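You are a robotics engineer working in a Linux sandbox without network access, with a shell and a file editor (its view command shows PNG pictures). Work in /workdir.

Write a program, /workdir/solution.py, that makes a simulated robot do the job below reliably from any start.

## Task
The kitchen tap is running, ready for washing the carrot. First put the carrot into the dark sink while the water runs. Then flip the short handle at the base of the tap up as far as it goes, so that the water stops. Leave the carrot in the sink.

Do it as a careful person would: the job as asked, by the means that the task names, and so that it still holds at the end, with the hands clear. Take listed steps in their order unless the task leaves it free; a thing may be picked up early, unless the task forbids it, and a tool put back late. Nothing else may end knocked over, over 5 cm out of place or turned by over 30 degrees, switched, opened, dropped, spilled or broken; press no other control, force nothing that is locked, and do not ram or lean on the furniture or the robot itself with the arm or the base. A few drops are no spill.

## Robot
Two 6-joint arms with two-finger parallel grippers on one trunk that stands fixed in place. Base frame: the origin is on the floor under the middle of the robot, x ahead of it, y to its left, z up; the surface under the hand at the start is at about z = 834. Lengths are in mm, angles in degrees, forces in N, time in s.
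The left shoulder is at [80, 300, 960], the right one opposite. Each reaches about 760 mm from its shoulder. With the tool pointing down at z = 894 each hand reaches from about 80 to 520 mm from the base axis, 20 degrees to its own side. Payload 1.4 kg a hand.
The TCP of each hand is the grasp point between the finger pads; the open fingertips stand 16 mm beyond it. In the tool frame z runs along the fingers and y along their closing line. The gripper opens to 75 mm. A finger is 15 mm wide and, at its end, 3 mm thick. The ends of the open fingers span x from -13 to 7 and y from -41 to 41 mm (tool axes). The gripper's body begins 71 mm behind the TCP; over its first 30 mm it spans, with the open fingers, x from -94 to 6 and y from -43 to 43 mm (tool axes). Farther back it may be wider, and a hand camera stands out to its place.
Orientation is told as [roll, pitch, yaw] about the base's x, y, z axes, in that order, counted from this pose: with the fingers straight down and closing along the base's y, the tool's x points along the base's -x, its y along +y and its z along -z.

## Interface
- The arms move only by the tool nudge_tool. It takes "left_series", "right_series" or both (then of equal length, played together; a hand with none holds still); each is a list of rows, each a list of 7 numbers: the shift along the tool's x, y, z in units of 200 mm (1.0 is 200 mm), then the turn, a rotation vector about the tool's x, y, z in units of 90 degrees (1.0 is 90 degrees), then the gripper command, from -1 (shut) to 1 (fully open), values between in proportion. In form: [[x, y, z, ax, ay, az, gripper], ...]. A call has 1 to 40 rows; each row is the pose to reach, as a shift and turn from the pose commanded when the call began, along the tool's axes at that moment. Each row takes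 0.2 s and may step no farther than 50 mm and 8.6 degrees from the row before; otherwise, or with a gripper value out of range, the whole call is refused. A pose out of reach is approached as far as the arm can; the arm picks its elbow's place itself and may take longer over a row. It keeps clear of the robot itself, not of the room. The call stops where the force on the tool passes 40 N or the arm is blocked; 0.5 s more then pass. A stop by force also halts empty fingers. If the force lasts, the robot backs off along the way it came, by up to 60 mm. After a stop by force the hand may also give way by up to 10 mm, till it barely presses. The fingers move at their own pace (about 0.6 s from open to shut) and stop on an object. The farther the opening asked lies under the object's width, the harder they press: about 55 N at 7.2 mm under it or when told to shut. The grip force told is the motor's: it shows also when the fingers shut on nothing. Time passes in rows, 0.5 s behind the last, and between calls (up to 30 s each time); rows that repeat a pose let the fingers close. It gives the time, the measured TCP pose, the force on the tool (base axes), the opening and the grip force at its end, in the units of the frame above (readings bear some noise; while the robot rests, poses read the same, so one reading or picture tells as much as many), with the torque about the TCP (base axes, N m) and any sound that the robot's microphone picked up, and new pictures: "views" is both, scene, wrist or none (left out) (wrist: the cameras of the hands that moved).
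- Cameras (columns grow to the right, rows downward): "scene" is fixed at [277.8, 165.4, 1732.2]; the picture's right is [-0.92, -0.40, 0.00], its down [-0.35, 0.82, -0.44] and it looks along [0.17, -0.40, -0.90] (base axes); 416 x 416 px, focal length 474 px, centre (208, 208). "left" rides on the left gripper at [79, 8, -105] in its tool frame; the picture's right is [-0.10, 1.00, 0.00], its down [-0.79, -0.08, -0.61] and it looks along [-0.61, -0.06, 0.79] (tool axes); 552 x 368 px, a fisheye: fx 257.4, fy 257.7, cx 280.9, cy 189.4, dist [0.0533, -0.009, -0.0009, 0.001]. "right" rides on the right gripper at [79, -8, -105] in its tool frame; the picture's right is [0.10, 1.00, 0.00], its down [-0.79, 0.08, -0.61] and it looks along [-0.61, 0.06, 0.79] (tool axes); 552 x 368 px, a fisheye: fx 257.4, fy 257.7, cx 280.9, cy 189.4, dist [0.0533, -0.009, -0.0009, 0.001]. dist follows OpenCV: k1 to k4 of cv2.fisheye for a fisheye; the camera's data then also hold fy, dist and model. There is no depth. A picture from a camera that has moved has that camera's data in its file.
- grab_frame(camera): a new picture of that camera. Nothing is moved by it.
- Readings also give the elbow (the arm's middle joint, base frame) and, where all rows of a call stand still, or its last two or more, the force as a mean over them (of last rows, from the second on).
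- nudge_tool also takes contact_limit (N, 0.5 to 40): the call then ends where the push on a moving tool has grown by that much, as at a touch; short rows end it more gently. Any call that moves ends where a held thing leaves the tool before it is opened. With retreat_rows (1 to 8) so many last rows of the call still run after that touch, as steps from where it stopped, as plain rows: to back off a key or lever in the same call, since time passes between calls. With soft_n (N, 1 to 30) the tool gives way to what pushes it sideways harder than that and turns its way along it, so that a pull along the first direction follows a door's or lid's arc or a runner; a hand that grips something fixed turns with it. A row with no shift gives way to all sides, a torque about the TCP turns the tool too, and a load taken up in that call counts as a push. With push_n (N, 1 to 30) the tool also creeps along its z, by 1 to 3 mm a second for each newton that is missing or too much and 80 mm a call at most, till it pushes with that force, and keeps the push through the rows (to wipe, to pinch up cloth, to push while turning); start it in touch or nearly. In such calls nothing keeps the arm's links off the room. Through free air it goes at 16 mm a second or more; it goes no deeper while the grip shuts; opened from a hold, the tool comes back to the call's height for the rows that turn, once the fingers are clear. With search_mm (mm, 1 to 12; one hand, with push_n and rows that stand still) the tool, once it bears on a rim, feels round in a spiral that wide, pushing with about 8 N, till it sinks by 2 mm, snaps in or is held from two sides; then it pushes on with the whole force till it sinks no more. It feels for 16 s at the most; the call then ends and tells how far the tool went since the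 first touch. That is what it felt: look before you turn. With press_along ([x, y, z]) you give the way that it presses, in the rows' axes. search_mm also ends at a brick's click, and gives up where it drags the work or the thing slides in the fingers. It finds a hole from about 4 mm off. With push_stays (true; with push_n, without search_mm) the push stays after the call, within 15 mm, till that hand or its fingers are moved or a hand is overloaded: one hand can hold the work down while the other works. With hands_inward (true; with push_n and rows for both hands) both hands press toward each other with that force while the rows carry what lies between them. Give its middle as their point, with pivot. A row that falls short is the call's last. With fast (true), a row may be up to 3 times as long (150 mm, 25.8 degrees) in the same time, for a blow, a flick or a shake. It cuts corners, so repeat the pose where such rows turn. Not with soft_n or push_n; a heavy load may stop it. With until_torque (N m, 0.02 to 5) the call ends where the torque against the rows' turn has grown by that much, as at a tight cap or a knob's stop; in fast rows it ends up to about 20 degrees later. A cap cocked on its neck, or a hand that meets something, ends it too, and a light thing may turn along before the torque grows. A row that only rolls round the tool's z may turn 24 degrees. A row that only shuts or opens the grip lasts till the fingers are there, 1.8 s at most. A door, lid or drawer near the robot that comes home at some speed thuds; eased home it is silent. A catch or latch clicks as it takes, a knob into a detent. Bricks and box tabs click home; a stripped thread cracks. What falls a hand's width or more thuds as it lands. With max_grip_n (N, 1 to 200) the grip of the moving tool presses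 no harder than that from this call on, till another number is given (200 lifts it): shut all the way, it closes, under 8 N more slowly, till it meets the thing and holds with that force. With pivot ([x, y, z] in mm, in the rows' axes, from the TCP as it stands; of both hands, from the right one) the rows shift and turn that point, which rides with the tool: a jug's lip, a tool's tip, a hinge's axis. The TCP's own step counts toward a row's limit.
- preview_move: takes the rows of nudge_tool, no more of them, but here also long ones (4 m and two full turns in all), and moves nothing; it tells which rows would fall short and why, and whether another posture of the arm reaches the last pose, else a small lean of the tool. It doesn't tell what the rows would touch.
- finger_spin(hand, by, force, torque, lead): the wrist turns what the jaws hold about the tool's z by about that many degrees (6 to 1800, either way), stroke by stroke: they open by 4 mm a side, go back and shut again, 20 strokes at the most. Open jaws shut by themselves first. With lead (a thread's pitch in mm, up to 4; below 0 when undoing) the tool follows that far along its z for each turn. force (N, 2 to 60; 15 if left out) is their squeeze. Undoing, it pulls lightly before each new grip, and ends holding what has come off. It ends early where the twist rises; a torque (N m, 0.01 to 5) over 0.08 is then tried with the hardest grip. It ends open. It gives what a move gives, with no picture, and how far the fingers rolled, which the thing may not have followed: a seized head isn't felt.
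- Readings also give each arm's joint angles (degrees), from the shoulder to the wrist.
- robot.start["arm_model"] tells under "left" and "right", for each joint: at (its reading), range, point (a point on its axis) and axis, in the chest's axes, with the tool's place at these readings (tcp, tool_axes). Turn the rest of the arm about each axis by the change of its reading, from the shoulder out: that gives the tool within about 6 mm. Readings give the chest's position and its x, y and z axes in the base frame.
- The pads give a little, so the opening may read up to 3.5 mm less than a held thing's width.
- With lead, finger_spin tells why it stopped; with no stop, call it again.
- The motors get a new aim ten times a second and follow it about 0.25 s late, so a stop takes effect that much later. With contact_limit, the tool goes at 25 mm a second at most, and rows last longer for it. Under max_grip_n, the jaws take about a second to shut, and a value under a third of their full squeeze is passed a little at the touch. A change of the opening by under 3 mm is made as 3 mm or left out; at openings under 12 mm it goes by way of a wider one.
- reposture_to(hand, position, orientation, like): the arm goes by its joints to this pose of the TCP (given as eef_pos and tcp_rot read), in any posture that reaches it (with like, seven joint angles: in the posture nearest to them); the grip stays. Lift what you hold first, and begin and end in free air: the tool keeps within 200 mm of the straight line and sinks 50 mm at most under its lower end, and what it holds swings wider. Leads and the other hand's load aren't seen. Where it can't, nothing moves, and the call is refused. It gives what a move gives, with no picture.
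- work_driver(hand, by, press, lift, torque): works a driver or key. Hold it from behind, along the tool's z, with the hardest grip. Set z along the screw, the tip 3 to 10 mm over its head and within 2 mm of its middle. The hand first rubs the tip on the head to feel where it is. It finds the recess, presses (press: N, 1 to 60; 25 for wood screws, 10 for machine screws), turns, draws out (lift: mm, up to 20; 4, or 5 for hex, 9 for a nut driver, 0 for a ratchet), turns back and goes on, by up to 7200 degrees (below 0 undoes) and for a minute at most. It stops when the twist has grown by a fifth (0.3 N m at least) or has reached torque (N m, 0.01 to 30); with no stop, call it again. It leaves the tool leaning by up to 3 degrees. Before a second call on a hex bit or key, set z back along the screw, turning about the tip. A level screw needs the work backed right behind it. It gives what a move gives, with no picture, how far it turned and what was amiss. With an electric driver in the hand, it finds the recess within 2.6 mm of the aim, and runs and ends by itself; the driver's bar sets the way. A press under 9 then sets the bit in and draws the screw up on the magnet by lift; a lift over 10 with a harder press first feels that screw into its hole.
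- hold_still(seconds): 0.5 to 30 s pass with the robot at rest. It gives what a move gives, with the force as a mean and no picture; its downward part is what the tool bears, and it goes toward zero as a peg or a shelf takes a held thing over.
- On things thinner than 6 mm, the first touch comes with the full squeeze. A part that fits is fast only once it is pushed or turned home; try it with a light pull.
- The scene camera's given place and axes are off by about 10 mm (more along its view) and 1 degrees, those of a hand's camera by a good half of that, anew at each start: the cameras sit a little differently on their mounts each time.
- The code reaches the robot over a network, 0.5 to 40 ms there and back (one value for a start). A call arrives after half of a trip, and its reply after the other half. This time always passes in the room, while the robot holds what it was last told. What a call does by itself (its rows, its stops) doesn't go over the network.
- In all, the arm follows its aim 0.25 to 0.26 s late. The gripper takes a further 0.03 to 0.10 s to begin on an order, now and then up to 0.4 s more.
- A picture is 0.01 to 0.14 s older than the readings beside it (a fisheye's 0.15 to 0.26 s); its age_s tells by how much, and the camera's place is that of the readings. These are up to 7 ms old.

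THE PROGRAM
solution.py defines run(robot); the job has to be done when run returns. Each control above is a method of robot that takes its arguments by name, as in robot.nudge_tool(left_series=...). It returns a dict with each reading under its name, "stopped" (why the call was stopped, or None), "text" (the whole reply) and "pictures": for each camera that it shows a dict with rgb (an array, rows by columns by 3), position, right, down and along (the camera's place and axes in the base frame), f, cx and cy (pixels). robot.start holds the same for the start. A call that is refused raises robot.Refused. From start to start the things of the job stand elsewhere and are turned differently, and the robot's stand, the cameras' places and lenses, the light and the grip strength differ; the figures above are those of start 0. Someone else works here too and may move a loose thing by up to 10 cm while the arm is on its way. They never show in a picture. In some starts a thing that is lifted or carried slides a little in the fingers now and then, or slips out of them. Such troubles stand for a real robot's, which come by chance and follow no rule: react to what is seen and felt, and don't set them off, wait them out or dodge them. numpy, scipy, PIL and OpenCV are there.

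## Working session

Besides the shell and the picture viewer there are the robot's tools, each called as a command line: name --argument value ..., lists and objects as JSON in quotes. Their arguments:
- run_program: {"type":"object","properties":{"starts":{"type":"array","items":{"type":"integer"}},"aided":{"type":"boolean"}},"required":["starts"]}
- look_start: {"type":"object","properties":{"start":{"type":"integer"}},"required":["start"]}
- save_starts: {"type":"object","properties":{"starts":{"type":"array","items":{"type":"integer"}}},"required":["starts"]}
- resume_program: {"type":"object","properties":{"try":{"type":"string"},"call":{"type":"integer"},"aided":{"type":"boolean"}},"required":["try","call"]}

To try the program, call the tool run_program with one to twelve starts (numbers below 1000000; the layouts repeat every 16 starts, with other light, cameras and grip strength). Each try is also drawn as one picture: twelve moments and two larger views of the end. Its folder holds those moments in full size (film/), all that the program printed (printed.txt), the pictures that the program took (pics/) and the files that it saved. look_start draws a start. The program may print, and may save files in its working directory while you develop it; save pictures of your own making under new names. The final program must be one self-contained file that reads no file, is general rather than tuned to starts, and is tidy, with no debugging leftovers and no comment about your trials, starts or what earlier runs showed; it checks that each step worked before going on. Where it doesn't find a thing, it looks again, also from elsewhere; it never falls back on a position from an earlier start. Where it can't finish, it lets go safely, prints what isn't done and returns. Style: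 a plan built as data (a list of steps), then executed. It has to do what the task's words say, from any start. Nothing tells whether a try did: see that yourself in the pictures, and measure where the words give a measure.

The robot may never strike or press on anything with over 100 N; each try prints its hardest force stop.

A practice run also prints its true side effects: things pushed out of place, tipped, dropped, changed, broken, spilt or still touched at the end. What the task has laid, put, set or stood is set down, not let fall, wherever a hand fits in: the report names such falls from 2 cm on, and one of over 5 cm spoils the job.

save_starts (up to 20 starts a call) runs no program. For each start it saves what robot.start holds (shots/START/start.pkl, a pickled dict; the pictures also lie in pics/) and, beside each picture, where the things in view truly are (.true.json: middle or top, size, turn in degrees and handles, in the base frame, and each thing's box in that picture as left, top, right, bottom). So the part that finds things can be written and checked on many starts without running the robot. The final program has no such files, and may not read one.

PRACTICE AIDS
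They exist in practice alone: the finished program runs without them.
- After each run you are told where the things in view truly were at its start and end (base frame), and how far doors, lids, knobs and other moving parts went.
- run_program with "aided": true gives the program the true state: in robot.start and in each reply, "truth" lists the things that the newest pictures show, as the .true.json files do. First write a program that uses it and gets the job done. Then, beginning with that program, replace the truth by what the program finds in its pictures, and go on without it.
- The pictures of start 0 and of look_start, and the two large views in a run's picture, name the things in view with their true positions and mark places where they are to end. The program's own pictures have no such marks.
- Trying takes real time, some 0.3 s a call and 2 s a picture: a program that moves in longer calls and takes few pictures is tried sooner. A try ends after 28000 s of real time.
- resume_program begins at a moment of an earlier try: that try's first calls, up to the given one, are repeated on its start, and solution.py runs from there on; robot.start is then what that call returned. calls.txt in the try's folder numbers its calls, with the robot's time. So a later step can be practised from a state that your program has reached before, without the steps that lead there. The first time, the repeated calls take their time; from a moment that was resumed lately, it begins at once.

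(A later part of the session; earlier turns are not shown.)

```bash
cd /workdir && cat src/60_control* src/70_poses*
```

```text
# ---------------------------------------------------------------- moving and looking

SWING_AXIS = {'left': np.array([60.0, 300.0, 960.0]), 'right': np.array([60.0, -300.0, 960.0])}
JOINT_DOUBT = np.array([0.7, 0.7, 0.7, 2.5, 2.5, 2.5])      # how far joint readings may be off
POSE_DOUBT = np.array([2.0, 2.0, 2.0, 0.4, 0.4, 0.4])       # what these offsets leave unexplained
PLAY = np.array([0.25, 0.6, 0.5, 0.3, 0.3, 0.3])            # how far friction lets a joint trail its aim


def tool_slopes(parts):
    """How the tool shifts and turns (6 rows) with the arm's base and its joints (9 columns)."""
    pivots = [parts.base, parts.shoulder, parts.elbow, parts.pitch_joint, parts.wrist, parts.wrist]
    shifts = np.radians(np.cross(parts.axes, parts.tool[:3, 3] - pivots))
    return np.block([[np.eye(3), shifts.T], [np.zeros((3, 3)), parts.axes.T]])


def gap_between(first, second):
    """The distance and the angle between two poses."""
    return (np.linalg.norm(first[:3, 3] - second[:3, 3]),
            np.linalg.norm(turn_vector(first[:3, :3] @ second[:3, :3].T)))


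def between(first, second, shares):
    """Poses on the straight way from one pose to another."""
    change = np.concatenate([second[:3, 3] - first[:3, 3], turn_vector(second[:3, :3] @ first[:3, :3].T)])
    return jolt(np.multiply.outer(shares, change), first[:3, 3]) @ first


class Arm:
    """An arm that is steered in the kitchen frame.

    Its readings are some millimetres and degrees off, so the place of its base and the
    offsets of its joints are estimated anew from each picture that its camera takes.
    """

    def __init__(self, robot, readings, side, kitchen):
        self.robot, self.readings, self.side = robot, readings, side
        self.aim, self.asked_opening, self.load = self.read_pose, FULL_OPENING, None
        self.mount = inverse(self.read_pose) @ View(robot.grab_frame(camera=side)['pictures'][side]).pose
        self.base = carry(inverse(kitchen), SWING_AXIS[side][None])[0]
        self.offsets = np.array([-turn_vector(kitchen[:3, :3])[2], 0, 0, 0, 0, 0])
        kitchen_yaw = np.concatenate([np.radians(np.cross(Z, self.base)), np.eye(6)[0]])
        joints_off = np.vstack([-tool_slopes(self.parts)[:3, 3:], np.eye(6)]) * JOINT_DOUBT
        causes = np.column_stack([np.eye(9, 3) * [10, 10, 5], 0.8 * kitchen_yaw, joints_off])
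        self.doubt = causes @ causes.T

    def reading(self, name):
        return self.readings[f'{self.side}_{name}']

    @property
    def opening(self):
        return self.reading('gripper_width')

    @property
    def read_pose(self):
        rotation = Rotation.from_euler('xyz', self.reading('tcp_rot'), degrees=True).as_matrix()
        return pose(rotation @ POINTING_DOWN, self.reading('eef_pos'))

    @property
    def joints(self):
        return joints_for(SWING_AXIS[self.side], self.read_pose) + self.offsets

    @property
    def parts(self):
        return posture(self.base, self.joints)

    @property
    def tool(self):
        return self.parts.tool

    @property
    def camera(self):
        return self.tool @ self.mount

    # -- looking

    def picture(self):
        self.readings.update(self.robot.hold_still(seconds=0.5))
        return View(self.robot.grab_frame(camera=self.side)['pictures'][self.side])

    def calibrate(self):
        """Finds the camera's true place on the hand from the fingers in its picture."""
        view, rough = self.picture(), self.mount

        def placing(change):
            return inverse(jolt(change, rough[:3, 3]) @ rough)

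        fit = fit_outline(view, finger_outline(self.opening), placing, [7, 7, 7, 0.4, 0.4, 0.4])
        if fit.matched.mean() < 0.55:
            return False
        self.mount = inverse(placing(fit.change))
        return True

    def look(self):
        view = self.picture()
        hide_hand(view, self.mount, self.opening)
        return view

    def localise(self, view):
        """Corrects the arm's estimate by the edges of sink, counter and tap (a Kalman update)."""
        slopes, tool = tool_slopes(self.parts), self.tool
        expected = slopes @ self.doubt @ slopes.T + np.diag(POSE_DOUBT ** 2)
        root = np.linalg.cholesky(expected)
        outline = np.concatenate([sink_outline(), counter_outline(), tap_outline(self.camera[:3, 3])])
        fit = fit_outline(view, outline,
                          lambda c: inverse(jolt(c @ root.T, tool[:3, 3]) @ tool @ self.mount), np.ones(6))
        if fit.matched.sum() < max(30, 0.4 * fit.seen.sum()):
            return False
        gain = self.doubt @ slopes.T @ inverse(expected)
        change = gain @ root @ fit.change
        self.base, self.offsets = self.base + change[:3], self.offsets + change[3:]
        self.doubt = self.doubt - gain @ (expected - root @ inverse(fit.certainty) @ root.T) @ gain.T
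        return True

    # -- planning

    def strain(self, tools, margin, opening=None, touching=False):
        """A cost for tool poses: 0 if they are in reach and keep the margin from the kitchen."""
        joints = joints_for(self.base, tools)
        gap = clearance(posture(self.base, joints), opening or self.opening, self.load, touching)
        read = joints - self.offsets
        return 20 * overreach(read) + overreach(read, 10) ** 2 / 30 + np.maximum(0, margin - gap) ** 2 / 4

    def free_pose_near(self, wanted, margin=45.0):
        spread = np.array([40.0, 40.0, 40.0, 12.0, 12.0, 20.0])

        def tools(changes):
            return jolt(changes, wanted[:3, 3]) @ wanted

        def cost(changes):
            return self.strain(tools(changes), margin) + 10 * np.sum((changes / spread) ** 2, -1)

        return tools(minimise(cost, np.vstack([0 * spread, scattered(400, 0, 2 * spread)]), spread)[0])

    def route(self, goal, margin):
        """Postures on a smooth way to the goal that keeps the margin wherever it can."""
        start, end = self.joints, joints_for(self.base, goal)

        def ways(bends, count):
            share = np.linspace(0, 1, count)[:, None]
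            return start + share * (end - start) + sum(
                bends[..., None, 6 * k:6 * k + 6] * np.sin((k + 1) * np.pi * share) for k in range(3))

        def cost(bends):
            joints = ways(bends, 18)
            parts = posture(self.base, joints)
            shortfall = np.maximum(0, margin - clearance(parts, self.opening, self.load))
            length = np.linalg.norm(np.diff(parts.tool[..., :3, 3], axis=-2), axis=-1).sum(-1)
            height = parts.tool[..., 2, 3].max(-1) * (self.load is not None)
            return (np.mean(shortfall ** 2 + shortfall ** 3 / 10 + 50 * overreach(joints - self.offsets), -1)
                    + 0.1 * length + 0.4 * height + 0.01 * np.sum(bends ** 2, -1))

        spread = np.outer([1, 0.5, 0.25], [10.0, 14.0, 14.0, 14.0, 10.0, 14.0]).ravel()
        guesses = np.vstack([0 * spread, scattered(600, 0, 1.5 * spread)])
        way = ways(minimise(cost, guesses, spread, 12, 18, 10)[0], 80)
        gaps = clearance(posture(self.base, way), self.opening, self.load)
        if gaps.min() < min(10, gaps[0] - 3, gaps[-1] - 3):
            raise Trouble(f'there is no free way for the {self.side} arm')
        return way

    # -- moving

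    def nudge(self, aims, **options):
        """One call that leads the arm's aim through these poses. False if it was stopped."""
        moves, grip = inverse(self.aim) @ aims, 2 * self.asked_opening / FULL_OPENING - 1
        rows = np.column_stack([moves[:, :3, 3] / 200, turn_vector(moves[:, :3, :3]) / 90, [grip] * len(aims)])
        self.readings.update(self.robot.nudge_tool(**{f'{self.side}_series': rows.tolist()}, **options))
        self.aim = self.read_pose if self.readings['stopped'] else aims[-1]
        return not self.readings['stopped']

    def follow(self, joints, pace, pressing=False, **options):
        """Leads the arm through these postures, pace mm a row. False if it was stopped.

        The joints are soft, so their aim runs ahead: by the play that friction leaves or,
        with pressing, by all that it is ahead already.
        """
        base = SWING_AXIS[self.side]
        aim = joints_for(base, self.aim)
        if pressing:
            joints = aim + joints - joints[0]
        else:
            ahead = PLAY * np.tanh(np.gradient(joints, axis=0) * len(joints))
            joints = np.vstack([aim, joints - self.offsets + ahead])
        way = posture(base, joints).tool
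        steps = inverse(way[:-1]) @ way[1:]
        effort = np.maximum(np.linalg.norm(steps[:, :3, 3], axis=1) / pace,
                            np.linalg.norm(turn_vector(steps[:, :3, :3]), axis=1) / min(6.0, pace / 3))
        progress = np.concatenate([[0], np.cumsum(effort + 1e-9)])
        marks = np.linspace(0, progress[-1], int(progress[-1]) + 2)[1:]
        way = posture(base, np.column_stack([np.interp(marks, progress, q) for q in joints.T])).tool
        return all(self.nudge(way[first:first + 40], **options) for first in range(0, len(way), 40))

    def glide(self, goal, share=1.0, pace=15.0, **options):
        """Moves straight toward the goal, by this share of the way."""
        way = between(self.tool, goal, np.linspace(0, share, 12))
        return self.follow(joints_for(self.base, way), pace, **options)

    def settle(self, goal, tolerance=2.5, **options):
        """Takes up what friction has left of the way to the goal; gives the distance left."""
        for _ in range(4):
            distance, angle = gap_between(self.tool, goal)
            if distance < tolerance and angle < tolerance:
                break
            self.glide(goal, pressing=True, **options)
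        return gap_between(self.tool, goal)[0]

    def travel(self, goal, margin=45.0, pace=25.0):
        """Goes to the goal round whatever is in the way. False if it was stopped."""
        return self.follow(self.route(goal, margin), pace)

    def go_near(self, position, axes):
        """Goes to this pose or, where it is tight or out of reach, to a free one near it."""
        goal = self.free_pose_near(pose(axes, position))
        if not (self.travel(goal) or self.travel(goal)):
            raise Trouble(f'the {self.side} arm is held up: {self.readings["stopped"]}')

    def set_opening(self, opening, **options):
        self.asked_opening = opening
        self.nudge(self.aim[None], **options)
# ---------------------------------------------------------------- choosing poses

STANDOFF = 60.0         # how far before the carrot or the lever the hand pauses
LOWERING = 35.0         # how far over the floor of the basin the carrot pauses
RELEASE_OPENING, LEVER_OPENING = 50.0, 56.0
LEVER_HOLD = 72.0       # how far from its pivot the lever is pushed


def backed_off(tools, distance):
    return shifted(tools, -np.asarray(distance)[..., None] * tools[..., :3, 2])


def carrot_frame(centre, yaw, slope=CARROT_SLOPE, spin=0.0):
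    angles = np.stack(np.broadcast_arrays(yaw, -np.asarray(slope), spin), -1)
    return pose(Rotation.from_euler('ZYX', angles, degrees=True).as_matrix(), centre)


def choose_grasp(arm, carrot):
    """The tool pose and the opening with which to take the carrot about its centre of mass."""
    surface = carrot.centre[2] - CARROT_HEIGHT
    spread = np.array([12.0, 8.0, 14.0, 12.0])

    def tools(choice, facing, opening):
        skew, lean, pitch, along = choice.T
        angles = np.column_stack([carrot.yaw + facing + skew, lean, pitch])
        axes = Rotation.from_euler('ZXY', angles, degrees=True).as_matrix() @ POINTING_DOWN
        level = pose(axes, carrot.centre + along[:, None] * heading(carrot.yaw))
        depth = (lowest(level, finger_balls(opening)) - surface) / -axes[:, 2, 2]
        return backed_off(level, -depth)

    def cost(choice, facing, opening):
        grasps = tools(choice, facing, opening)
        past_the_axis = CARROT_HEIGHT - (opening / 2 + 3) * np.abs(np.sin(np.radians(choice[:, 1])))
        return (arm.strain(grasps, 20, opening, touching=True)
                + arm.strain(backed_off(grasps, STANDOFF), 20, opening)
                + np.sum((joints_for(arm.base, grasps) - arm.joints) ** 2, 1) / 4000
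                + 3 * np.sum((choice / spread) ** 2, 1) + np.maximum(0, 13 - past_the_axis) ** 2
                + 0.4 * (FULL_OPENING - opening))

    options = []
    for facing in (0, 180):
        for opening in (58.0, 50.0, 43.0):
            choice, value = minimise(lambda c: cost(c, facing, opening), scattered(300, 0, 2 * spread),
                                     spread, keep=12, children=10)
            options.append((value, tools(choice[None], facing, opening)[0], opening))
    _, grasp, opening = min(options, key=lambda option: option[0])
    return grasp, opening


def choose_release(arm):
    """The tool pose at which the held carrot lies on the basin's floor, well clear of all else.

    A hand that is down in the basin already had rather stay where it is.
    """
    staying = float(arm.tool[2, 3] < BASIN_FLOOR + 100)
    balls = np.vstack([carrot_balls(arm.load), finger_balls(RELEASE_OPENING)])

    def tools(choice):
        x, y, yaw, slope, spin = choice.T
        centres = np.column_stack([x, y, np.full_like(x, BASIN_FLOOR + CARROT_HEIGHT)])
        resting = carrot_frame(centres, yaw, CARROT_SLOPE + slope, spin) @ inverse(arm.load)
        drop = BASIN_FLOOR - lowest(resting, balls)
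        return shifted(resting, drop[:, None] * Z), drop

    def cost(choice):
        releases, drop = tools(choice)
        from_drain = np.linalg.norm(carry(releases, balls[:, :3])[..., :2] - DRAIN, axis=-1).min(1)
        return (arm.strain(releases, 35, RELEASE_OPENING, touching=True)
                + arm.strain(backed_off(releases, STANDOFF), 35, RELEASE_OPENING)
                + drop ** 2 / 2 + np.maximum(0, DRAIN_RADIUS - from_drain) ** 2 / 100
                + np.sum((choice[:, [0, 1, 3, 4]] / [50, 70, 3, 10]) ** 2, 1)
                + staying * np.sum((releases[:, :2] - arm.tool[:2]) ** 2 * [60, 60, 60, 0.03], (1, 2)))

    held = arm.tool @ arm.load
    guesses = np.vstack([scattered(3000, 0, [90, 120, 180, 4, 25]), scattered(
        300, [*held[:2, 3], np.degrees(np.arctan2(held[1, 0], held[0, 0])), 0, 0], [10, 10, 5, 4, 25])])
    return tools(minimise(cost, guesses, [40, 50, 40, 4, 12], rounds=9)[0][None])[0][0]


def lifted(tools, angle):
    """Tool poses that have turned with the lever by this angle."""
    change = np.multiply.outer(angle, np.concatenate([[0, 0, 0], -LEVER_AXIS]))
    return jolt(change, LEVER_PIVOT) @ tools


def below_lever(holds, lift):
    tools = lifted(holds, lift)
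    return shifted(tools, -10 * tools[..., :3, 1])


def choose_lever_hold(arm):
    """The tool pose with the open hand round the lowered lever, its lower pad just touching."""
    along = lever_direction(0)
    up, handle = np.cross(along, LEVER_AXIS), LEVER_PIVOT + LEVER_HOLD * along
    square = pose(np.column_stack([-along, up, LEVER_AXIS]),
                  handle + (LEVER_OPENING / 2 - LEVER_RADIUS) * up + 4 * LEVER_AXIS)
    spread = np.array([10.0, 10.0])

    def tools(choice):
        return jolt(np.hstack([np.zeros((len(choice), 3)), choice @ [along, up]]), handle) @ square

    def cost(choice):
        holds = tools(choice)
        under = below_lever(holds, 0.0)
        stations = [(backed_off(under, STANDOFF), 32), (under, 25), (lifted(holds, LEVER_TRAVEL + 5), 15)]
        return (sum(arm.strain(tool, margin, LEVER_OPENING, touching=True) for tool, margin in stations)
                + 5 * np.sum((choice / spread) ** 2, 1))

    return tools(minimise(cost, scattered(200, 0, 2 * spread), spread, keep=10, children=8)[0][None])[0]


def lift_at_pad(arm):
    """The lift of the lever if it rests on the lower finger's pad."""
    pad = carry(arm.tool, np.array([[-10.0, LEVER_RADIUS - arm.opening / 2, -4.0]]))[0] - LEVER_PIVOT
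    return np.degrees(np.arctan2(pad[2], pad @ TAP_OUT)) - LEVER_REST
```

```bash
cd /workdir && cat src/80_steps* dev/debug.py build.py
```

```text
# ---------------------------------------------------------------- the steps

GRIP_FORCE = 45.0

# Places of the TCP in the kitchen frame: over bare counter, and with a view of the work.
CALIBRATION_SPOTS = {'right': [(-268, -200, 900), (-268, -100, 900), (-290, -150, 915)],
                     'left': [(-268, 150, 900), (-268, 50, 900), (-290, 100, 915)]}
VIEWPOINTS = {'right': [((-190, -280, 1000), aimed(0, 15)), ((-70, -190, 960), aimed(80, 10)),
                        ((-70, -20, 900), aimed(-70, 0)), ((-290, -300, 980), aimed(0, 0)),
                        ((-80, -330, 1010), aimed(0, 15)), ((-240, -120, 1020), aimed(20, 10))],
              'left': [((-50, 80, 980), aimed(-30, 45)), ((-130, 130, 1000), aimed(-30, 20)),
                       ((-190, 60, 1020), aimed(-10, 25))]}
PARKING = {'right': np.array([160.0, 50.0, 20.0]), 'left': np.array([160.0, 0.0, 20.0])}    # from the arm's base


class Job:
    """What the steps share."""

    def __init__(self, robot):
        self.robot, self.readings = robot, dict(robot.start)
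        self.arms, self.kitchen = {}, None
        self.carrot = self.grasp = self.release = None
        self.lift = self.stream = self.hold = None

    def scene(self):
        return View(self.robot.grab_frame(camera='scene')['pictures']['scene'])


def find_the_sink(job):
    """Should the hands hide the sink, they are raised and drawn back for the next look."""
    job.kitchen = find_kitchen(job.scene())
    if job.kitchen is None:
        rows = [[0, 0, -0.1, 0, 0, 0, 1], [0.1, 0, -0.1, 0, 0, 0, 1], [0.2, 0, -0.1, 0, 0, 0, 1]]
        job.readings.update(job.robot.nudge_tool(left_series=rows, right_series=rows))
        raise Trouble('the scene camera does not show the sink')
    job.arms = {side: Arm(job.robot, job.readings, side, job.kitchen) for side in SWING_AXIS}


def raise_the_hands(job):
    for arm in job.arms.values():
        if not arm.glide(shifted(arm.tool, 35 * Z)):
            raise Trouble(f'the {arm.side} hand is held up')


def park(job, side):
    arm = job.arms[side]
    arm.go_near(arm.base + PARKING[side], aimed(0, 10))


def calibrate(job, side):
    arm = job.arms[side]
    for spot in CALIBRATION_SPOTS[side]:
        arm.go_near(spot, POINTING_DOWN)
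        if arm.calibrate():
            return
    raise Trouble(f'the {side} camera does not show its fingers clearly')


def survey(arm):
    """Goes from viewpoint to viewpoint; yields each picture in which the kitchen is recognised."""
    for position, axes in VIEWPOINTS[arm.side]:
        arm.go_near(position, axes)
        view = arm.look()
        if arm.localise(view):
            yield view


def find_the_carrot(job):
    arm = job.arms['right']
    for view in survey(arm):
        job.carrot = find_carrot(view, arm.camera)
        if job.carrot:
            return
    park(job, 'right')
    view = job.scene()
    job.carrot = find_carrot(view, inverse(job.kitchen) @ view.pose)
    if not job.carrot:
        raise Trouble('no camera shows the carrot')


def line_up_with_the_carrot(job):
    """Ends with the open hand just over the carrot, as the newest picture shows it."""
    arm, seen_from_here = job.arms['right'], False
    for _ in range(6):
        job.grasp, opening = choose_grasp(arm, job.carrot)
        hover = backed_off(job.grasp, STANDOFF)
        if opening != arm.asked_opening:
            arm.set_opening(opening)
        distance, angle = gap_between(arm.tool, hover)
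        if seen_from_here and distance < 15 and angle < 8:
            arm.glide(hover)
            return
        arm.travel(hover, margin=30)
        view = arm.look()
        arm.localise(view)
        job.carrot, seen_from_here = find_carrot(view, arm.camera), True
        if not job.carrot:
            raise Trouble('the carrot is no longer where it was seen')
    raise Trouble('the hand does not come to rest over the carrot')


def holds_something(arm):
    return arm.asked_opening == 0 and arm.opening > 8


def check_the_hold(arm):
    """Makes sure that the carrot is in the hand, and notes how it sits there."""
    view = arm.look()
    if not holds_something(arm):
        raise Trouble('the carrot has slipped out of the fingers')
    seen = find_held_carrot(view, arm.mount, arm.load)
    arm.load = arm.load if seen is None else seen


def take_the_carrot(job):
    arm = job.arms['right']
    arm.glide(job.grasp, share=0.7, contact_limit=25)
    if arm.settle(job.grasp, contact_limit=25) > 7:
        raise Trouble('the fingers do not get down beside the carrot')
    arm.set_opening(0.0, max_grip_n=GRIP_FORCE)
    if not 18 < arm.opening < 38:
        raise Trouble('the fingers did not close on the carrot')
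    lying = inverse(arm.tool) @ carrot_frame(job.carrot.centre, job.carrot.yaw)
    arm.load = shifted(lying, -lying[1, 3] * Y)
    arm.glide(backed_off(arm.tool, 45), pace=10)
    check_the_hold(arm)


def carry_it_into_the_sink(job):
    """Ends with the carrot just over the basin's floor, however it has slid on the way."""
    arm = job.arms['right']
    for _ in range(5):
        job.release = choose_release(arm)
        hover = shifted(job.release, LOWERING * Z)
        distance, angle = gap_between(arm.tool, hover)
        if distance < 30 and angle < 15:
            return
        arm.travel(hover, margin=30, pace=20)
        check_the_hold(arm)
    raise Trouble('the carrot does not get into the sink')


def lower_until_it_rests(arm, expected):
    """Lowers the hand in small steps until it sinks no more, near or above the expected height."""
    start = arm.tool
    heights = [start[2, 3]]
    while heights[-1] > expected - 15 and len(heights) < 50:
        arm.glide(shifted(start, (heights[-1] - 7 - heights[0]) * Z), pace=4, pressing=True)
        heights.append(arm.tool[2, 3])
        stalled_for = 2 if heights[-1] < expected + 12 else 4
        if len(heights) > stalled_for and heights[-1 - stalled_for] - heights[-1] < 1.5 * stalled_for:
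            break


def let_go(arm):
    arm.glide(arm.tool, pace=8)
    arm.set_opening(RELEASE_OPENING)
    arm.load = None
    arm.glide(backed_off(arm.tool, STANDOFF), pace=10)


def set_it_down(job):
    arm = job.arms['right']
    arm.glide(shifted(job.release, 10 * Z), pace=8)
    lower_until_it_rests(arm, job.release[2, 3])
    if not holds_something(arm):
        raise Trouble('the carrot has slipped out of the fingers')
    if arm.tool[2, 3] > job.release[2, 3] + 18:
        raise Trouble('the carrot does not get down to the floor of the sink')
    let_go(arm)


def free_the_right_hand(job):
    """Sets down what the hand may still hold, and lifts the fingers clear of it."""
    arm = job.arms['right']
    surface = BASIN_FLOOR if over_basin(arm.tool[:3, 3]) else COUNTER_Z
    if holds_something(arm):
        lower_until_it_rests(arm, surface + FINGERTIP)
        let_go(arm)
    elif arm.tool[2, 3] < surface + 50:
        let_go(arm)
    arm.load = None
    arm.set_opening(RELEASE_OPENING)


def see_it_in_the_sink(job):
    arm = job.arms['right']
    job.carrot = find_carrot(arm.look(), arm.camera)
    if not job.carrot:
        find_the_carrot(job)
    if job.carrot.centre[2] > COUNTER_Z:
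        raise Trouble('the carrot is not in the sink')


def look_at_the_tap(arm):
    """The lever's lift and the brightness of the stream, from the first viewpoint that shows both."""
    for view in survey(arm):
        lift, stream = lever_lift(view, arm.camera), stream_brightness(view, arm.camera)
        if lift is not None and stream is not None:
            return lift, stream
    raise Trouble('the left camera does not show the tap')


def find_the_lever(job):
    job.lift, job.stream = look_at_the_tap(job.arms['left'])


def reach_under_the_lever(job):
    arm = job.arms['left']
    job.hold = choose_lever_hold(arm)
    under = below_lever(job.hold, job.lift)
    arm.set_opening(LEVER_OPENING)
    arm.travel(backed_off(under, STANDOFF + 10), margin=35)
    arm.localise(arm.look())
    arm.settle(backed_off(under, STANDOFF - 10), tolerance=4)
    arm.glide(under, share=0.7, contact_limit=25)
    if arm.settle(under, tolerance=3.5, contact_limit=25) > 7:
        raise Trouble('the finger does not get under the lever')


def lift_the_lever(job):
    """Pushes the lever up along its arc until it yields no more."""
    arm = job.arms['left']
    lifts = [lift_at_pad(arm)]
    for _ in range(30):
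        free = arm.glide(lifted(job.hold, lifts[-1] + 8), pace=8, pressing=True)
        lifts.append(lift_at_pad(arm))
        stalled = len(lifts) > 3 and lifts[-1] - lifts[-4] < 1.5
        if not free or stalled and lifts[-1] > LEVER_TRAVEL - 6:
            break
    withdraw_from_the_lever(job)


def withdraw_from_the_lever(job):
    """Eases the push, opens wide so that no finger brushes the lever, and backs off."""
    arm = job.arms['left']
    if np.linalg.norm(arm.tool[:3, 3] - LEVER_PIVOT) < LEVER_LENGTH + 20:
        arm.glide(arm.tool, pace=10)
        arm.set_opening(FULL_OPENING)
        arm.glide(backed_off(arm.tool, STANDOFF), pace=10)


def see_the_water_stopped(job):
    job.lift, stream = look_at_the_tap(job.arms['left'])
    if job.lift < LEVER_TRAVEL - 2.5:
        raise Trouble('the lever is not all the way up')
    if stream > job.stream / 2:
        raise Trouble('the water still runs')


# If a step fails, its remedy is applied and the plan goes on from the step named in back_to.
Step = namedtuple('Step', 'aim action remedy back_to', defaults=(None, None))

PLAN = [
    Step('find the sink', find_the_sink),
    Step('raise the hands', raise_the_hands),
    Step('draw the left arm back', partial(park, side='left')),
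    Step('calibrate the right camera', partial(calibrate, side='right')),
    Step('find the carrot', find_the_carrot),
    Step('line up with the carrot', line_up_with_the_carrot, None, 'find the carrot'),
    Step('take the carrot', take_the_carrot, free_the_right_hand, 'find the carrot'),
    Step('carry it into the sink', carry_it_into_the_sink, free_the_right_hand, 'find the carrot'),
    Step('set it down', set_it_down, free_the_right_hand, 'find the carrot'),
    Step('see it in the sink', see_it_in_the_sink, None, 'find the carrot'),
    Step('draw the right arm back', partial(park, side='right')),
    Step('calibrate the left camera', partial(calibrate, side='left')),
    Step('find the lever', find_the_lever),
    Step('reach under the lever', reach_under_the_lever, withdraw_from_the_lever),
    Step('lift the lever', lift_the_lever, withdraw_from_the_lever, 'reach under the lever'),
    Step('see the water stopped', see_the_water_stopped, None, 'reach under the lever'),
    Step('clear the left hand', partial(park, side='left')),
]
FAILURES_ALLOWED = 4        # for each step


def run(robot):
    job, aims, failures, at = Job(robot), [step.aim for step in PLAN], Counter(), 0
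    while at < len(PLAN):
        step = PLAN[at]
        try:
            step.action(job)
            at += 1
        except (Trouble, robot.Refused) as trouble:
            print(f'Could not {step.aim}: {trouble}.')
            failures[step.aim] += 1
            if step.remedy:
                step.remedy(job)
            if failures[step.aim] > FAILURES_ALLOWED:
                print('Giving up. Not done:', ', '.join(aims[at:]) + '.')
                return
            at = aims.index(step.back_to or step.aim)
    print('The carrot lies in the sink and the tap is shut.')


# ======== development only
import pickle as _pk, time as _tm
np.set_printoptions(suppress=True, linewidth=220, precision=1)
_LOG=[]; _last={}; _MOVES=[]
_out=open('trace.txt','w'); _print=print
def print(*a):
    _print(*a,file=_out,flush=True)
    if str(a[0])[0] not in ' =': _print(*a)
def _fmt(v):
    if isinstance(v,Carrot): return f'Carrot({v.centre} yaw {v.yaw:.0f} m{v.mismatch:.2f} s{v.share:.2f})'
    if isinstance(v,np.ndarray) and v.shape==(4,4): return f'[p{v[:3,3]} x{v[:3,0]*10} z{v[:3,2]*10}]'
    if isinstance(v,tuple): return ' '.join(_fmt(x) for x in v)
    if isinstance(v,float): return f'{v:.2f}'
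    return str(v)
def _trace(name):
    f=globals()[name]
    def g(*a,**k):
        r=f(*a,**k); print('   ',name,'->',_fmt(r)); return r
    globals()[name]=g
for _n in ('find_kitchen','find_carrot','find_held_carrot','choose_grasp','choose_release','lever_lift','stream_brightness'):
    if _n in globals(): _trace(_n)
_fo=fit_outline
def fit_outline(*a):
    _last['fit']=_fo(*a); return _last['fit']
_nudge=Arm.nudge
def _n2(s,rows,**o):
    q0=s.joints; r=_nudge(s,rows,**o); B=SWING_AXIS[s.side]; lead=joints_for(B,s.aim)-joints_for(B,s.read_pose)
    _MOVES.append(dict(side=s.side,step=_last.get('step'),q0=q0,q1=s.joints,lead=lead,way=joints_for(B,rows)))
    print(f'      {s.side[0]} t{s.readings["time"]:.0f} n{len(rows)} at',s.tool[:3,3],'q',s.joints.round(),'lead',lead,'F',np.array(s.reading('force')).round(),'w',s.opening,'clr %.0f'%clearance(s.parts,s.opening,s.load,True),o or '',s.readings['stopped'] or ''); return r
Arm.nudge=_n2
_pic=Arm.picture
def _p2(s):
    v=_pic(s); _LOG.append(dict(side=s.side,view=dict(v.__dict__,grey=None,clear=None),mount=s.mount,tool=s.tool,opening=s.opening,load=s.load,step=_last.get('step'))); return v
Arm.picture=_p2
_loc=Arm.localise
def _l2(s,v):
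    T=s.tool; r=_loc(s,v); f=_last['fit']; _LOG[-1]['tool']=s.tool
    print('    localise #%d'%(len(_LOG)-1),r,f.matched.sum(),f.seen.sum(),'chi %.1f'%np.linalg.norm(f.change),(s.tool-T)[:3,3],'off',s.offsets); return r
Arm.localise=_l2
_cal=Arm.calibrate
def _c2(s):
    m=s.mount; r=_cal(s); print('    calibrate',r,'%.2f'%_last['fit'].matched.mean(),(s.mount-m)[:3,3]); _LOG[-1]['mount']=s.mount; return r
Arm.calibrate=_c2
np.set_printoptions(formatter={'float_kind':lambda v:'%.1f'%v})
def _wrap(st):
    def g(job,*a):
        _last['step']=st.aim; print('==',st.aim); return st.action(job,*a)
    return st._replace(action=g)
PLAN=[_wrap(s) for s in PLAN]
_run=run
def run(robot):
    try: _run(robot)
    finally: _pk.dump(_LOG,open('log.pkl','wb')); _pk.dump(_MOVES,open('moves.pkl','wb'))
import glob,sys
s=''.join(open(f).read() for f in sorted(glob.glob('/workdir/src/*.py')))
s='\n\n\n'.join(open(f).read().strip('\n') for f in sorted(glob.glob('/workdir/src/*.py')))+'\n'
for extra in sys.argv[1:]: s+=open(f'/workdir/dev/{extra}.py').read()
open('/workdir/solution.py','w').write(s); compile(s,'solution.py','exec'); print(s.count('\n'),'lines')
```

```bash
cd /workdir && cat src/20_camera* src/30_find*
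```

```text
# ---------------------------------------------------------------- pictures

class View:
    """A picture with its lens. Points and rays are in the camera's own axes."""

    def __init__(self, picture):
        self.rgb = np.asarray(picture['rgb'])
        self.height, self.width = self.rgb.shape[:2]
        self.focal = np.array([picture['f'], picture.get('fy', picture['f'])])
        self.centre = np.array([picture['cx'], picture['cy']])
        self.dist = picture['dist'] if picture.get('model') == 'fisheye' else None
        axes = np.array([picture['right'], picture['down'], picture['along']]).T
        self.pose = pose(Rotation.from_matrix(axes).as_matrix(), picture['position'])
        self.grey = self.rgb.mean(2).astype(np.float32)
        self.clear = np.ones((self.height, self.width), np.uint8)
        if self.dist is not None:
            rows, columns = np.mgrid[:self.height, :self.width]
            self.clear[np.hypot(columns - self.centre[0], rows - self.centre[1]) > 280] = 0

    def stretch(self, angle):
        square, k = angle * angle, self.dist
        return 1 + square * (k[0] + square * (k[1] + square * (k[2] + square * k[3])))

    def project(self, points):
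        if self.dist is None:
            return self.centre + self.focal * points[..., :2] / np.maximum(points[..., 2:], 1)
        aside = np.hypot(points[..., 0], points[..., 1]) + 1e-9
        angle = np.minimum(np.arctan2(aside, points[..., 2]), 1.6)
        scale = angle * self.stretch(angle) / aside
        return self.centre + self.focal * points[..., :2] * scale[..., None]

    def rays(self, pixels):
        flat = (pixels - self.centre) / self.focal
        if self.dist is None:
            return unit(np.concatenate([flat, np.ones_like(flat[..., :1])], -1))
        radius = np.linalg.norm(flat, axis=-1, keepdims=True) + 1e-9
        angle = radius
        for _ in range(8):
            angle = radius / self.stretch(angle)
        return np.concatenate([np.sin(angle) * flat / radius, np.cos(angle)], -1)

    def shade(self, blur):
        """Brightness on a log scale, so that edges count alike in any light."""
        return np.log(cv2.GaussianBlur(self.grey, (0, 0), blur) + 20)

    def shows(self, pixels):
        """Which pixels lie in the picture and are not hidden by the camera's own hand."""
        return sample(self.clear, pixels, order=0, mode='constant') > 0

    def hide(self, points, margin):
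        """Marks the convex body with these corners as blocking the view."""
        pairs = points[:, None, None] + np.linspace(0, 1, 6)[:, None] * (
            points[None, :, None] - points[:, None, None])
        hull = cv2.convexHull(np.round(self.project(pairs.reshape(-1, 3))).astype(np.int32))
        cv2.fillConvexPoly(self.clear, hull, 0)
        cv2.polylines(self.clear, [hull], True, 0, 2 * margin + 1)


def sample(image, pixels, order=1, mode='nearest'):
    return map_coordinates(image, [pixels[..., 1], pixels[..., 0]], order=order, mode=mode)


# An outline is an n x 3 x 3 array: for each point on an edge, the point itself,
# a point beside it along the edge, and a point beside it on the darker side.

def edge(start, end, darker, count):
    start, end = np.asarray(start, float), np.asarray(end, float)
    points = start + (np.arange(count)[:, None] + 0.5) / count * (end - start)
    return np.stack([points, points + unit(end - start), points + unit(np.asarray(darker))], 1)


def rod_outline(start, end, radius, eye, count):
    """The two sides of a dark rod as they are seen from the eye."""
    axis = unit(end - start)
    to_eye = eye - start - axis * np.dot(eye - start, axis)
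    inward = radius / max(np.linalg.norm(to_eye), 1.01 * radius)
    across = np.cross(axis, unit(to_eye)) * np.sqrt(1 - inward ** 2)
    normals = [inward * unit(to_eye) + side * across for side in (-1, 1)]
    return np.concatenate([edge(start + radius * n, end + radius * n, -n, count) for n in normals])


def sink_outline():
    """The dark frame against the counter, and three rims of the darker basin in it."""
    front, back, right, left = SINK_FRAME
    depth, width = BASIN_HALF
    z = COUNTER_Z + 1
    return np.concatenate([
        edge([front, right, z], [front, left, z], X, 36),
        edge([back, right, z], [back, left, z], -X, 36),
        edge([front, right, z], [back, right, z], Y, 36),
        edge([front, left, z], [back, left, z], -Y, 36),
        edge([-depth, 30 - width, z - 1], [-depth, width - 30, z - 1], X, 20),
        edge([30 - depth, -width, z - 1], [depth - 30, -width, z - 1], Y, 12),
        edge([30 - depth, width, z - 1], [depth - 30, width, z - 1], -Y, 12)])


def counter_outline():
    z = COUNTER_Z
    return np.concatenate([
        edge([COUNTER_FRONT, COUNTER_END, z - 6], [COUNTER_FRONT, 250, z - 6], -X, 30),
        edge([COUNTER_FRONT, COUNTER_END, z], [250, COUNTER_END, z], -Y, 30)])


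def lever_direction(lift):
    """Along the lever, when it is lifted by this angle from its lowest place."""
    angle = np.radians(lift + LEVER_REST)
    return TAP_OUT * np.cos(angle) + Z * np.sin(angle)


def lever_outline(lift, eye):
    along = lever_direction(lift)
    tip = LEVER_PIVOT + LEVER_LENGTH * along
    across = unit(np.cross(along, eye - tip))
    bulge = np.cross(across, along) * -np.sign(np.dot(eye - tip, along))
    rim = [tip + LEVER_RADIUS * (np.sin(a) * across + np.cos(a) * bulge) for a in (-0.7, 0, 0.7)]
    return np.concatenate([
        rod_outline(LEVER_PIVOT + 48 * along, tip - 3 * along, LEVER_RADIUS, eye, 12),
        rod_outline(LEVER_PIVOT + 12 * along, LEVER_PIVOT + 34 * along, 15.0, eye, 6),
        edge(rim[0], rim[1], -along, 3), edge(rim[1], rim[2], -along, 3)])


def tap_outline(eye):
    return np.concatenate([
        rod_outline(TAP_FOOT + 845 * Z, TAP_FOOT + 928 * Z, 22.2, eye, 14),
        rod_outline(TAP_FOOT + 945 * Z, TAP_FOOT + 1040 * Z, 10.8, eye, 10)])


def finger_outline(opening):
    """The fingers' ends against a lighter ground, in the tool frame."""
    profile = [(14, 2.5), (2, 4.5), (-12, 7.1), (-26, 13.3), (-40, 18.6)]
    edges = []
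    for side in (-1, 1):
        pad = side * opening / 2
        back = [[7, pad + side * thickness, z] for z, thickness in profile]
        edges += [edge(a, b, -side * Y, 6) for a, b in zip(back, back[1:])]
        edges.append(edge([7, pad + side * 0.6, 16], [7, pad + side * 1.8, 16], -Z, 4))
        edges.append(edge([4, pad, 15.5], [-4, pad, 14.5], side * Y, 4))
        edges.append(edge([-8, pad, 11], [-26, pad, -1], side * Y, 8))
    return np.concatenate(edges)


def hide_hand(view, mount, opening):
    to_camera = inverse(mount)
    for side in (-1, 1):
        corners = [[x, side * (opening / 2 + y), z]
                   for z, thickness, xs in ((16, 3, (7, -7)), (-20, 10, (7, -45)), (-55, 24, (7, -94)))
                   for y in (0, thickness) for x in xs]
        view.hide(carry(to_camera, np.array(corners, float)), 4)
    body = [[x, y, z] for x in (7, -94) for y in (-62, 62) for z in (-53, -90)]
    view.hide(carry(to_camera, np.array(body, float)), 4)


def draw_outline(view, to_camera, outline):
    """Pixels of an outline, and there the unit steps toward the darker side."""
    drawn = view.project(carry(to_camera, outline.reshape(-1, 3)))
    drawn = drawn.reshape(drawn.shape[:-2] + (-1, 3, 2))
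    pixels, along, inside = drawn[..., 0, :], drawn[..., 1, :], drawn[..., 2, :]
    normals = unit((along - pixels)[..., ::-1] * [1, -1])
    return pixels, normals * np.sign(np.sum(normals * (inside - pixels), -1, keepdims=True))


def contrast(view, shade, pixels, normals, step):
    """By how much the picture darkens across each edge point, from 0 to 1."""
    drop = sample(shade, pixels - step * normals) - sample(shade, pixels + step * normals)
    return np.tanh(drop / 0.6) * view.shows(pixels)


Fit = namedtuple('Fit', 'change certainty matched seen')


def search_outline(view, outline, placing, spread, widest_blur, random):
    """The rough change, within about three spreads, that lays an outline on the picture."""
    changes = random.normal(size=(2500, len(spread))) * 1.2
    for blur in np.geomspace(widest_blur, 1.2, 7):
        pixels, normals = draw_outline(view, placing(changes * spread), outline[::2])
        scores = contrast(view, view.shade(blur), pixels, normals, 1.3 * blur).sum(1)
        best = changes[np.argsort(0.15 * np.sum(changes ** 2, 1) - scores)[:30]]
        scatter = np.cov(best.T) * 0.6 + 1e-3 * np.eye(len(spread))
        steps = random.multivariate_normal(np.zeros(len(spread)), scatter, 600)
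        changes = np.concatenate([best, np.repeat(best, 20, 0) + steps])
    return changes[0] * spread


def settle_outline(view, outline, placing, spread, change):
    """Refines a change by least squares on the edges that lie close to the outline."""
    shade, ahead = view.shade(0.8), np.vstack([np.zeros(len(spread)), 1e-3 * np.diag(spread)])
    for reach in (7.0, 5.0, 4.0, 3.0, 3.0, 2.5, 2.5):
        pixels, normals = draw_outline(view, placing(change + ahead), outline)
        steps = np.arange(-reach, reach + 0.1, 0.25)
        probes = pixels[0, :, None] + steps[:, None] * normals[0, :, None]
        lighter = np.exp(sample(shade, probes - normals[0, :, None]))
        darker = np.exp(sample(shade, probes + normals[0, :, None]))
        peak = np.argmax(lighter - darker, 1)
        strength = (lighter / darker)[np.arange(len(peak)), peak]
        seen = view.shows(pixels[0])
        found = seen & (strength > 1.15) & (np.abs(steps[peak]) < reach)
        miss = steps[peak]
        weight = found / (1 + (miss / (0.3 * reach)) ** 2) / 2.0
        slope = np.sum((pixels[1:] - pixels[0]) * normals[0], -1).T * 1e3
        normal_matrix = slope.T @ (slope * weight[:, None]) + np.eye(len(spread))
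        change = change + spread * np.linalg.solve(
            normal_matrix, slope.T @ (miss * weight) - change / spread)
    return Fit(change, normal_matrix, found & (np.abs(miss) < 1.5), seen)


def fit_outline(view, outline, placing, spread):
    """placing(changes) gives the poses of the outline's frame in the camera's frame."""
    spread, random = np.asarray(spread, float), np.random.default_rng(0)
    guesses = [search_outline(view, outline, placing, spread, blur, random) for blur in (9, 6, 4, 3, 2.5)]
    fits = [settle_outline(view, outline, placing, spread, guess) for guess in [0 * spread] + guesses]
    return max(fits, key=lambda fit: fit.matched.sum() - 0.4 * np.sum((fit.change / spread) ** 2))


# ---------------------------------------------------------------- finding things

def rough_sink(view):
    """The kitchen frame at which a top view of the counter best shows the sink's dark frame."""
    cell, (front, back, right, left) = 6.0, SINK_FRAME
    x, y = np.meshgrid(np.arange(-150, 1300, cell), np.arange(-900, 900, cell), indexing='ij')
    ground = np.stack([x, y, np.full_like(x, COUNTER_Z)], -1)
    pixels = view.project(carry(inverse(view.pose), ground.reshape(-1, 3))).reshape(x.shape + (2,))
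    shade = sample(view.shade(1.5), pixels)
    lightness = np.tanh(2 * (shade - np.median(view.shade(1.5)))) * view.shows(pixels)
    u, v = np.meshgrid(*[np.arange(-66, 67) * cell] * 2, indexing='ij')
    options = []
    for yaw in np.arange(-40.0, 41.0, 2.5):
        local = np.stack([u, v, 0 * u], -1) @ turn(yaw * Z)
        outside = np.maximum.reduce([front - local[..., 0], local[..., 0] - back,
                                     right - local[..., 1], local[..., 1] - left])
        pattern = np.sign(outside) * (np.abs(outside) < 40) - 0.15 * (outside <= -40)
        score = cv2.filter2D(lightness.astype(np.float32), -1, pattern.astype(np.float32),
                             borderType=cv2.BORDER_CONSTANT)
        at = np.unravel_index(score.argmax(), score.shape)
        options.append((score[at], yaw, x[at], y[at]))
    _, yaw, x, y = max(options)
    return pose(turn(yaw * Z), [x, y, 0.0])


def find_kitchen(view):
    """The kitchen frame in the base frame from a scene picture, or None."""
    rough = rough_sink(view)

    def kitchen(change):
        return rough @ pose(turn(change[..., 2:3] * Z), change[..., :3] * [1, 1, 0])

    def placing(change):
        return inverse(jolt(change[..., 3:], view.pose[:3, 3]) @ view.pose) @ kitchen(change)

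    outline = np.concatenate([sink_outline(), counter_outline()])
    fit = fit_outline(view, outline, placing, [25, 25, 3, 8, 8, 10, 0.55, 0.55, 0.55])
    sides = fit.matched[:144].reshape(4, -1).sum(1)
    return kitchen(fit.change) if np.sort(sides)[1] >= 6 and sides.sum() >= 55 else None


def orange_pixels(view):
    rgb = cv2.GaussianBlur(view.rgb.astype(np.float32), (0, 0), 0.7) + 4
    neutral = rgb[(view.grey > 50) & (view.rgb.max(2) < 250)]
    red, green, blue = np.moveaxis(rgb / np.median(neutral / neutral[:, 1:2], 0), -1, 0)
    return (red > 1.36 * green) & (green > 1.06 * blue) & (red - blue > 24) & (view.clear > 0)


def carrot_mismatch(view, camera, orange, around):
    """A cost for carrots (centres, axes): 0 if they cover just the orange pixels near a blob."""
    rows, columns = np.nonzero(around & (view.clear > 0))
    pick = np.random.default_rng(0).permutation(len(rows))[:1500]
    rows, columns = rows[pick], columns[pick]
    rays = view.rays(np.stack([columns, rows], -1).astype(float)) @ camera[:3, :3].T
    is_orange = orange[rows, columns].astype(float)

    def mismatch(centres, axes):
        to_eye = camera[:3, 3] - centres
        slant, depth = axes @ rays.T, to_eye @ rays.T
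        ahead = np.sum(to_eye * axes, -1, keepdims=True)
        along = np.clip((ahead - depth * slant) / (1.001 - slant ** 2), *CARROT_ALONG[[0, -1]])
        square = (np.sum(to_eye ** 2, -1, keepdims=True) - 2 * along * ahead + along ** 2
                  - (depth - along * slant) ** 2)
        inside = np.interp(along, CARROT_ALONG, CARROT_RADIUS) - np.sqrt(np.maximum(square, 0))
        covered = np.clip(0.5 + inside / 2, 0, 1)
        hit = covered @ is_orange
        return 1 - hit / (is_orange.sum() + 0.5 * (covered.sum(-1) - hit) + 1e-6)

    return mismatch


def widened(blob, margin):
    return cv2.distanceTransform((~blob).astype(np.uint8), cv2.DIST_L2, 3) < margin


def lying_axis(yaw):
    slope = np.radians(CARROT_SLOPE)
    return heading(yaw) * np.cos(slope) + Z * np.sin(slope)


def over_basin(point, margin=0.0):
    return bool(np.all(np.abs(point[:2]) < BASIN_HALF + margin))


Carrot = namedtuple('Carrot', 'centre yaw mismatch share')


def find_carrot(view, camera):
    """The carrot on the counter or in the basin, or None. camera: its pose in the kitchen.

    share tells how much of the carrot's length the picture shows.
    """
    orange, eye, found = orange_pixels(view), camera[:3, 3], []
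    count, labels, stats, middles = cv2.connectedComponentsWithStats(orange.astype(np.uint8))
    for label in sorted(range(1, count), key=lambda k: -stats[k, cv2.CC_STAT_AREA])[:6]:
        ray = camera[:3, :3] @ view.rays(middles[label])
        if ray[2] > -0.1:
            continue
        for surface in (COUNTER_Z, BASIN_FLOOR):
            distance = (surface + CARROT_HEIGHT - eye[2]) / ray[2]
            spot = eye + distance * ray
            if surface == BASIN_FLOOR:
                at_rim = eye + ray * max(0.0, (COUNTER_Z - eye[2]) / ray[2])
                possible = over_basin(spot, 15) and over_basin(at_rim, 10)
            else:
                possible = (not over_basin(spot, -40) and COUNTER_FRONT - 40 < spot[0] < BACK_WALL
                            and FRIDGE_SIDE - 15 < spot[1] < 400)
            pixel_size = distance / view.focal[0]
            if not possible or distance < 0 or stats[label, cv2.CC_STAT_AREA] * pixel_size ** 2 < 250:
                continue
            mismatch = carrot_mismatch(view, camera, orange, widened(labels == label, 60 / pixel_size))

            def centres(guess):
                return spot + guess[..., :3] * [1, 1, 0] + guess[..., 3:] * heading(guess[..., 2])

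            best, cost = minimise(lambda g: mismatch(centres(g), lying_axis(g[:, 2])),
                                  scattered(900, [0, 0, 0, 20], [8, 8, 180, 65]), [8, 8, 20, 25],
                                  keep=16, children=12)
            axis = centres(best) + np.linspace(-100, 50, 16)[:, None] * lying_axis(best[2])
            share = np.mean(sample(orange.astype(np.uint8), view.project(carry(inverse(camera), axis)),
                                   order=0, mode='constant'))
            if cost < 0.35 and share > 0.25:
                found.append(Carrot(centres(best), (best[2] + 180) % 360 - 180, cost, share))
    return min(found, key=lambda carrot: carrot.mismatch - 0.3 * carrot.share, default=None)


def find_held_carrot(view, mount, expected):
    """The carrot's frame (x toward its thick end) in the tool frame, or None if it is not held."""
    orange = orange_pixels(view)
    line = np.linspace(-100, 50, 40)[:, None] * X
    pixels = view.project(carry(inverse(mount) @ expected, line))
    around = np.zeros(orange.shape, np.uint8)
    cv2.polylines(around, [np.round(pixels).astype(np.int32)], False, 1, 160)
    if np.sum(orange & (around > 0)) < 500:
        return None
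    mismatch = carrot_mismatch(view, mount, orange, around > 0)
    spread = np.array([30.0, 3.0, 8.0, 30.0, 5.0])

    def placed(change):
        motion = np.concatenate([change[..., :3], 0 * change[..., :1], change[..., 3:]], -1)
        return jolt(motion, np.zeros(3)) @ expected

    def cost(change):
        frames = placed(change)
        return mismatch(frames[:, :3, 3], frames[:, :3, 0]) + 0.01 * np.sum((change / spread) ** 2, 1)

    best, miss = minimise(cost, scattered(600, 0, spread), spread, keep=16, children=12)
    return placed(best) if miss < 0.35 else None


def lever_lift(view, camera):
    """By how much the lever is lifted, or None if the picture does not tell."""
    lifts, shade, scores = np.arange(-8.0, LEVER_TRAVEL + 8, 0.5), view.shade(1.0), []
    for lift in lifts:
        pixels, normals = draw_outline(view, inverse(camera), lever_outline(lift, camera[:3, 3]))
        scores.append(contrast(view, shade, pixels, normals, 1.5).mean())
    return lifts[np.argmax(scores)] if max(scores) > 0.12 else None


def stream_brightness(view, camera):
    """How much lighter than its surroundings the line under the nozzle is, or None if unseen."""
    heights = np.linspace(690, NOZZLE_Z - 25, 40)
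    line = STREAM + heights[:, None] * Z
    across = unit(np.cross(Z, STREAM - camera[:3, 3]))
    sweep = line[:, None] + np.arange(-24, 24.1, 1.5)[:, None] * across
    pixels = view.project(carry(inverse(camera), sweep.reshape(-1, 3))).reshape(len(line), -1, 2)
    seen = view.shows(pixels).all(1)
    if seen.sum() < 12:
        return None
    shade = sample(view.shade(0.8), pixels[seen])
    ridge = shade[:, 6:-6] - np.maximum(shade[:, :-12], shade[:, 12:])
    return float(np.median(ridge.max(1)))
```

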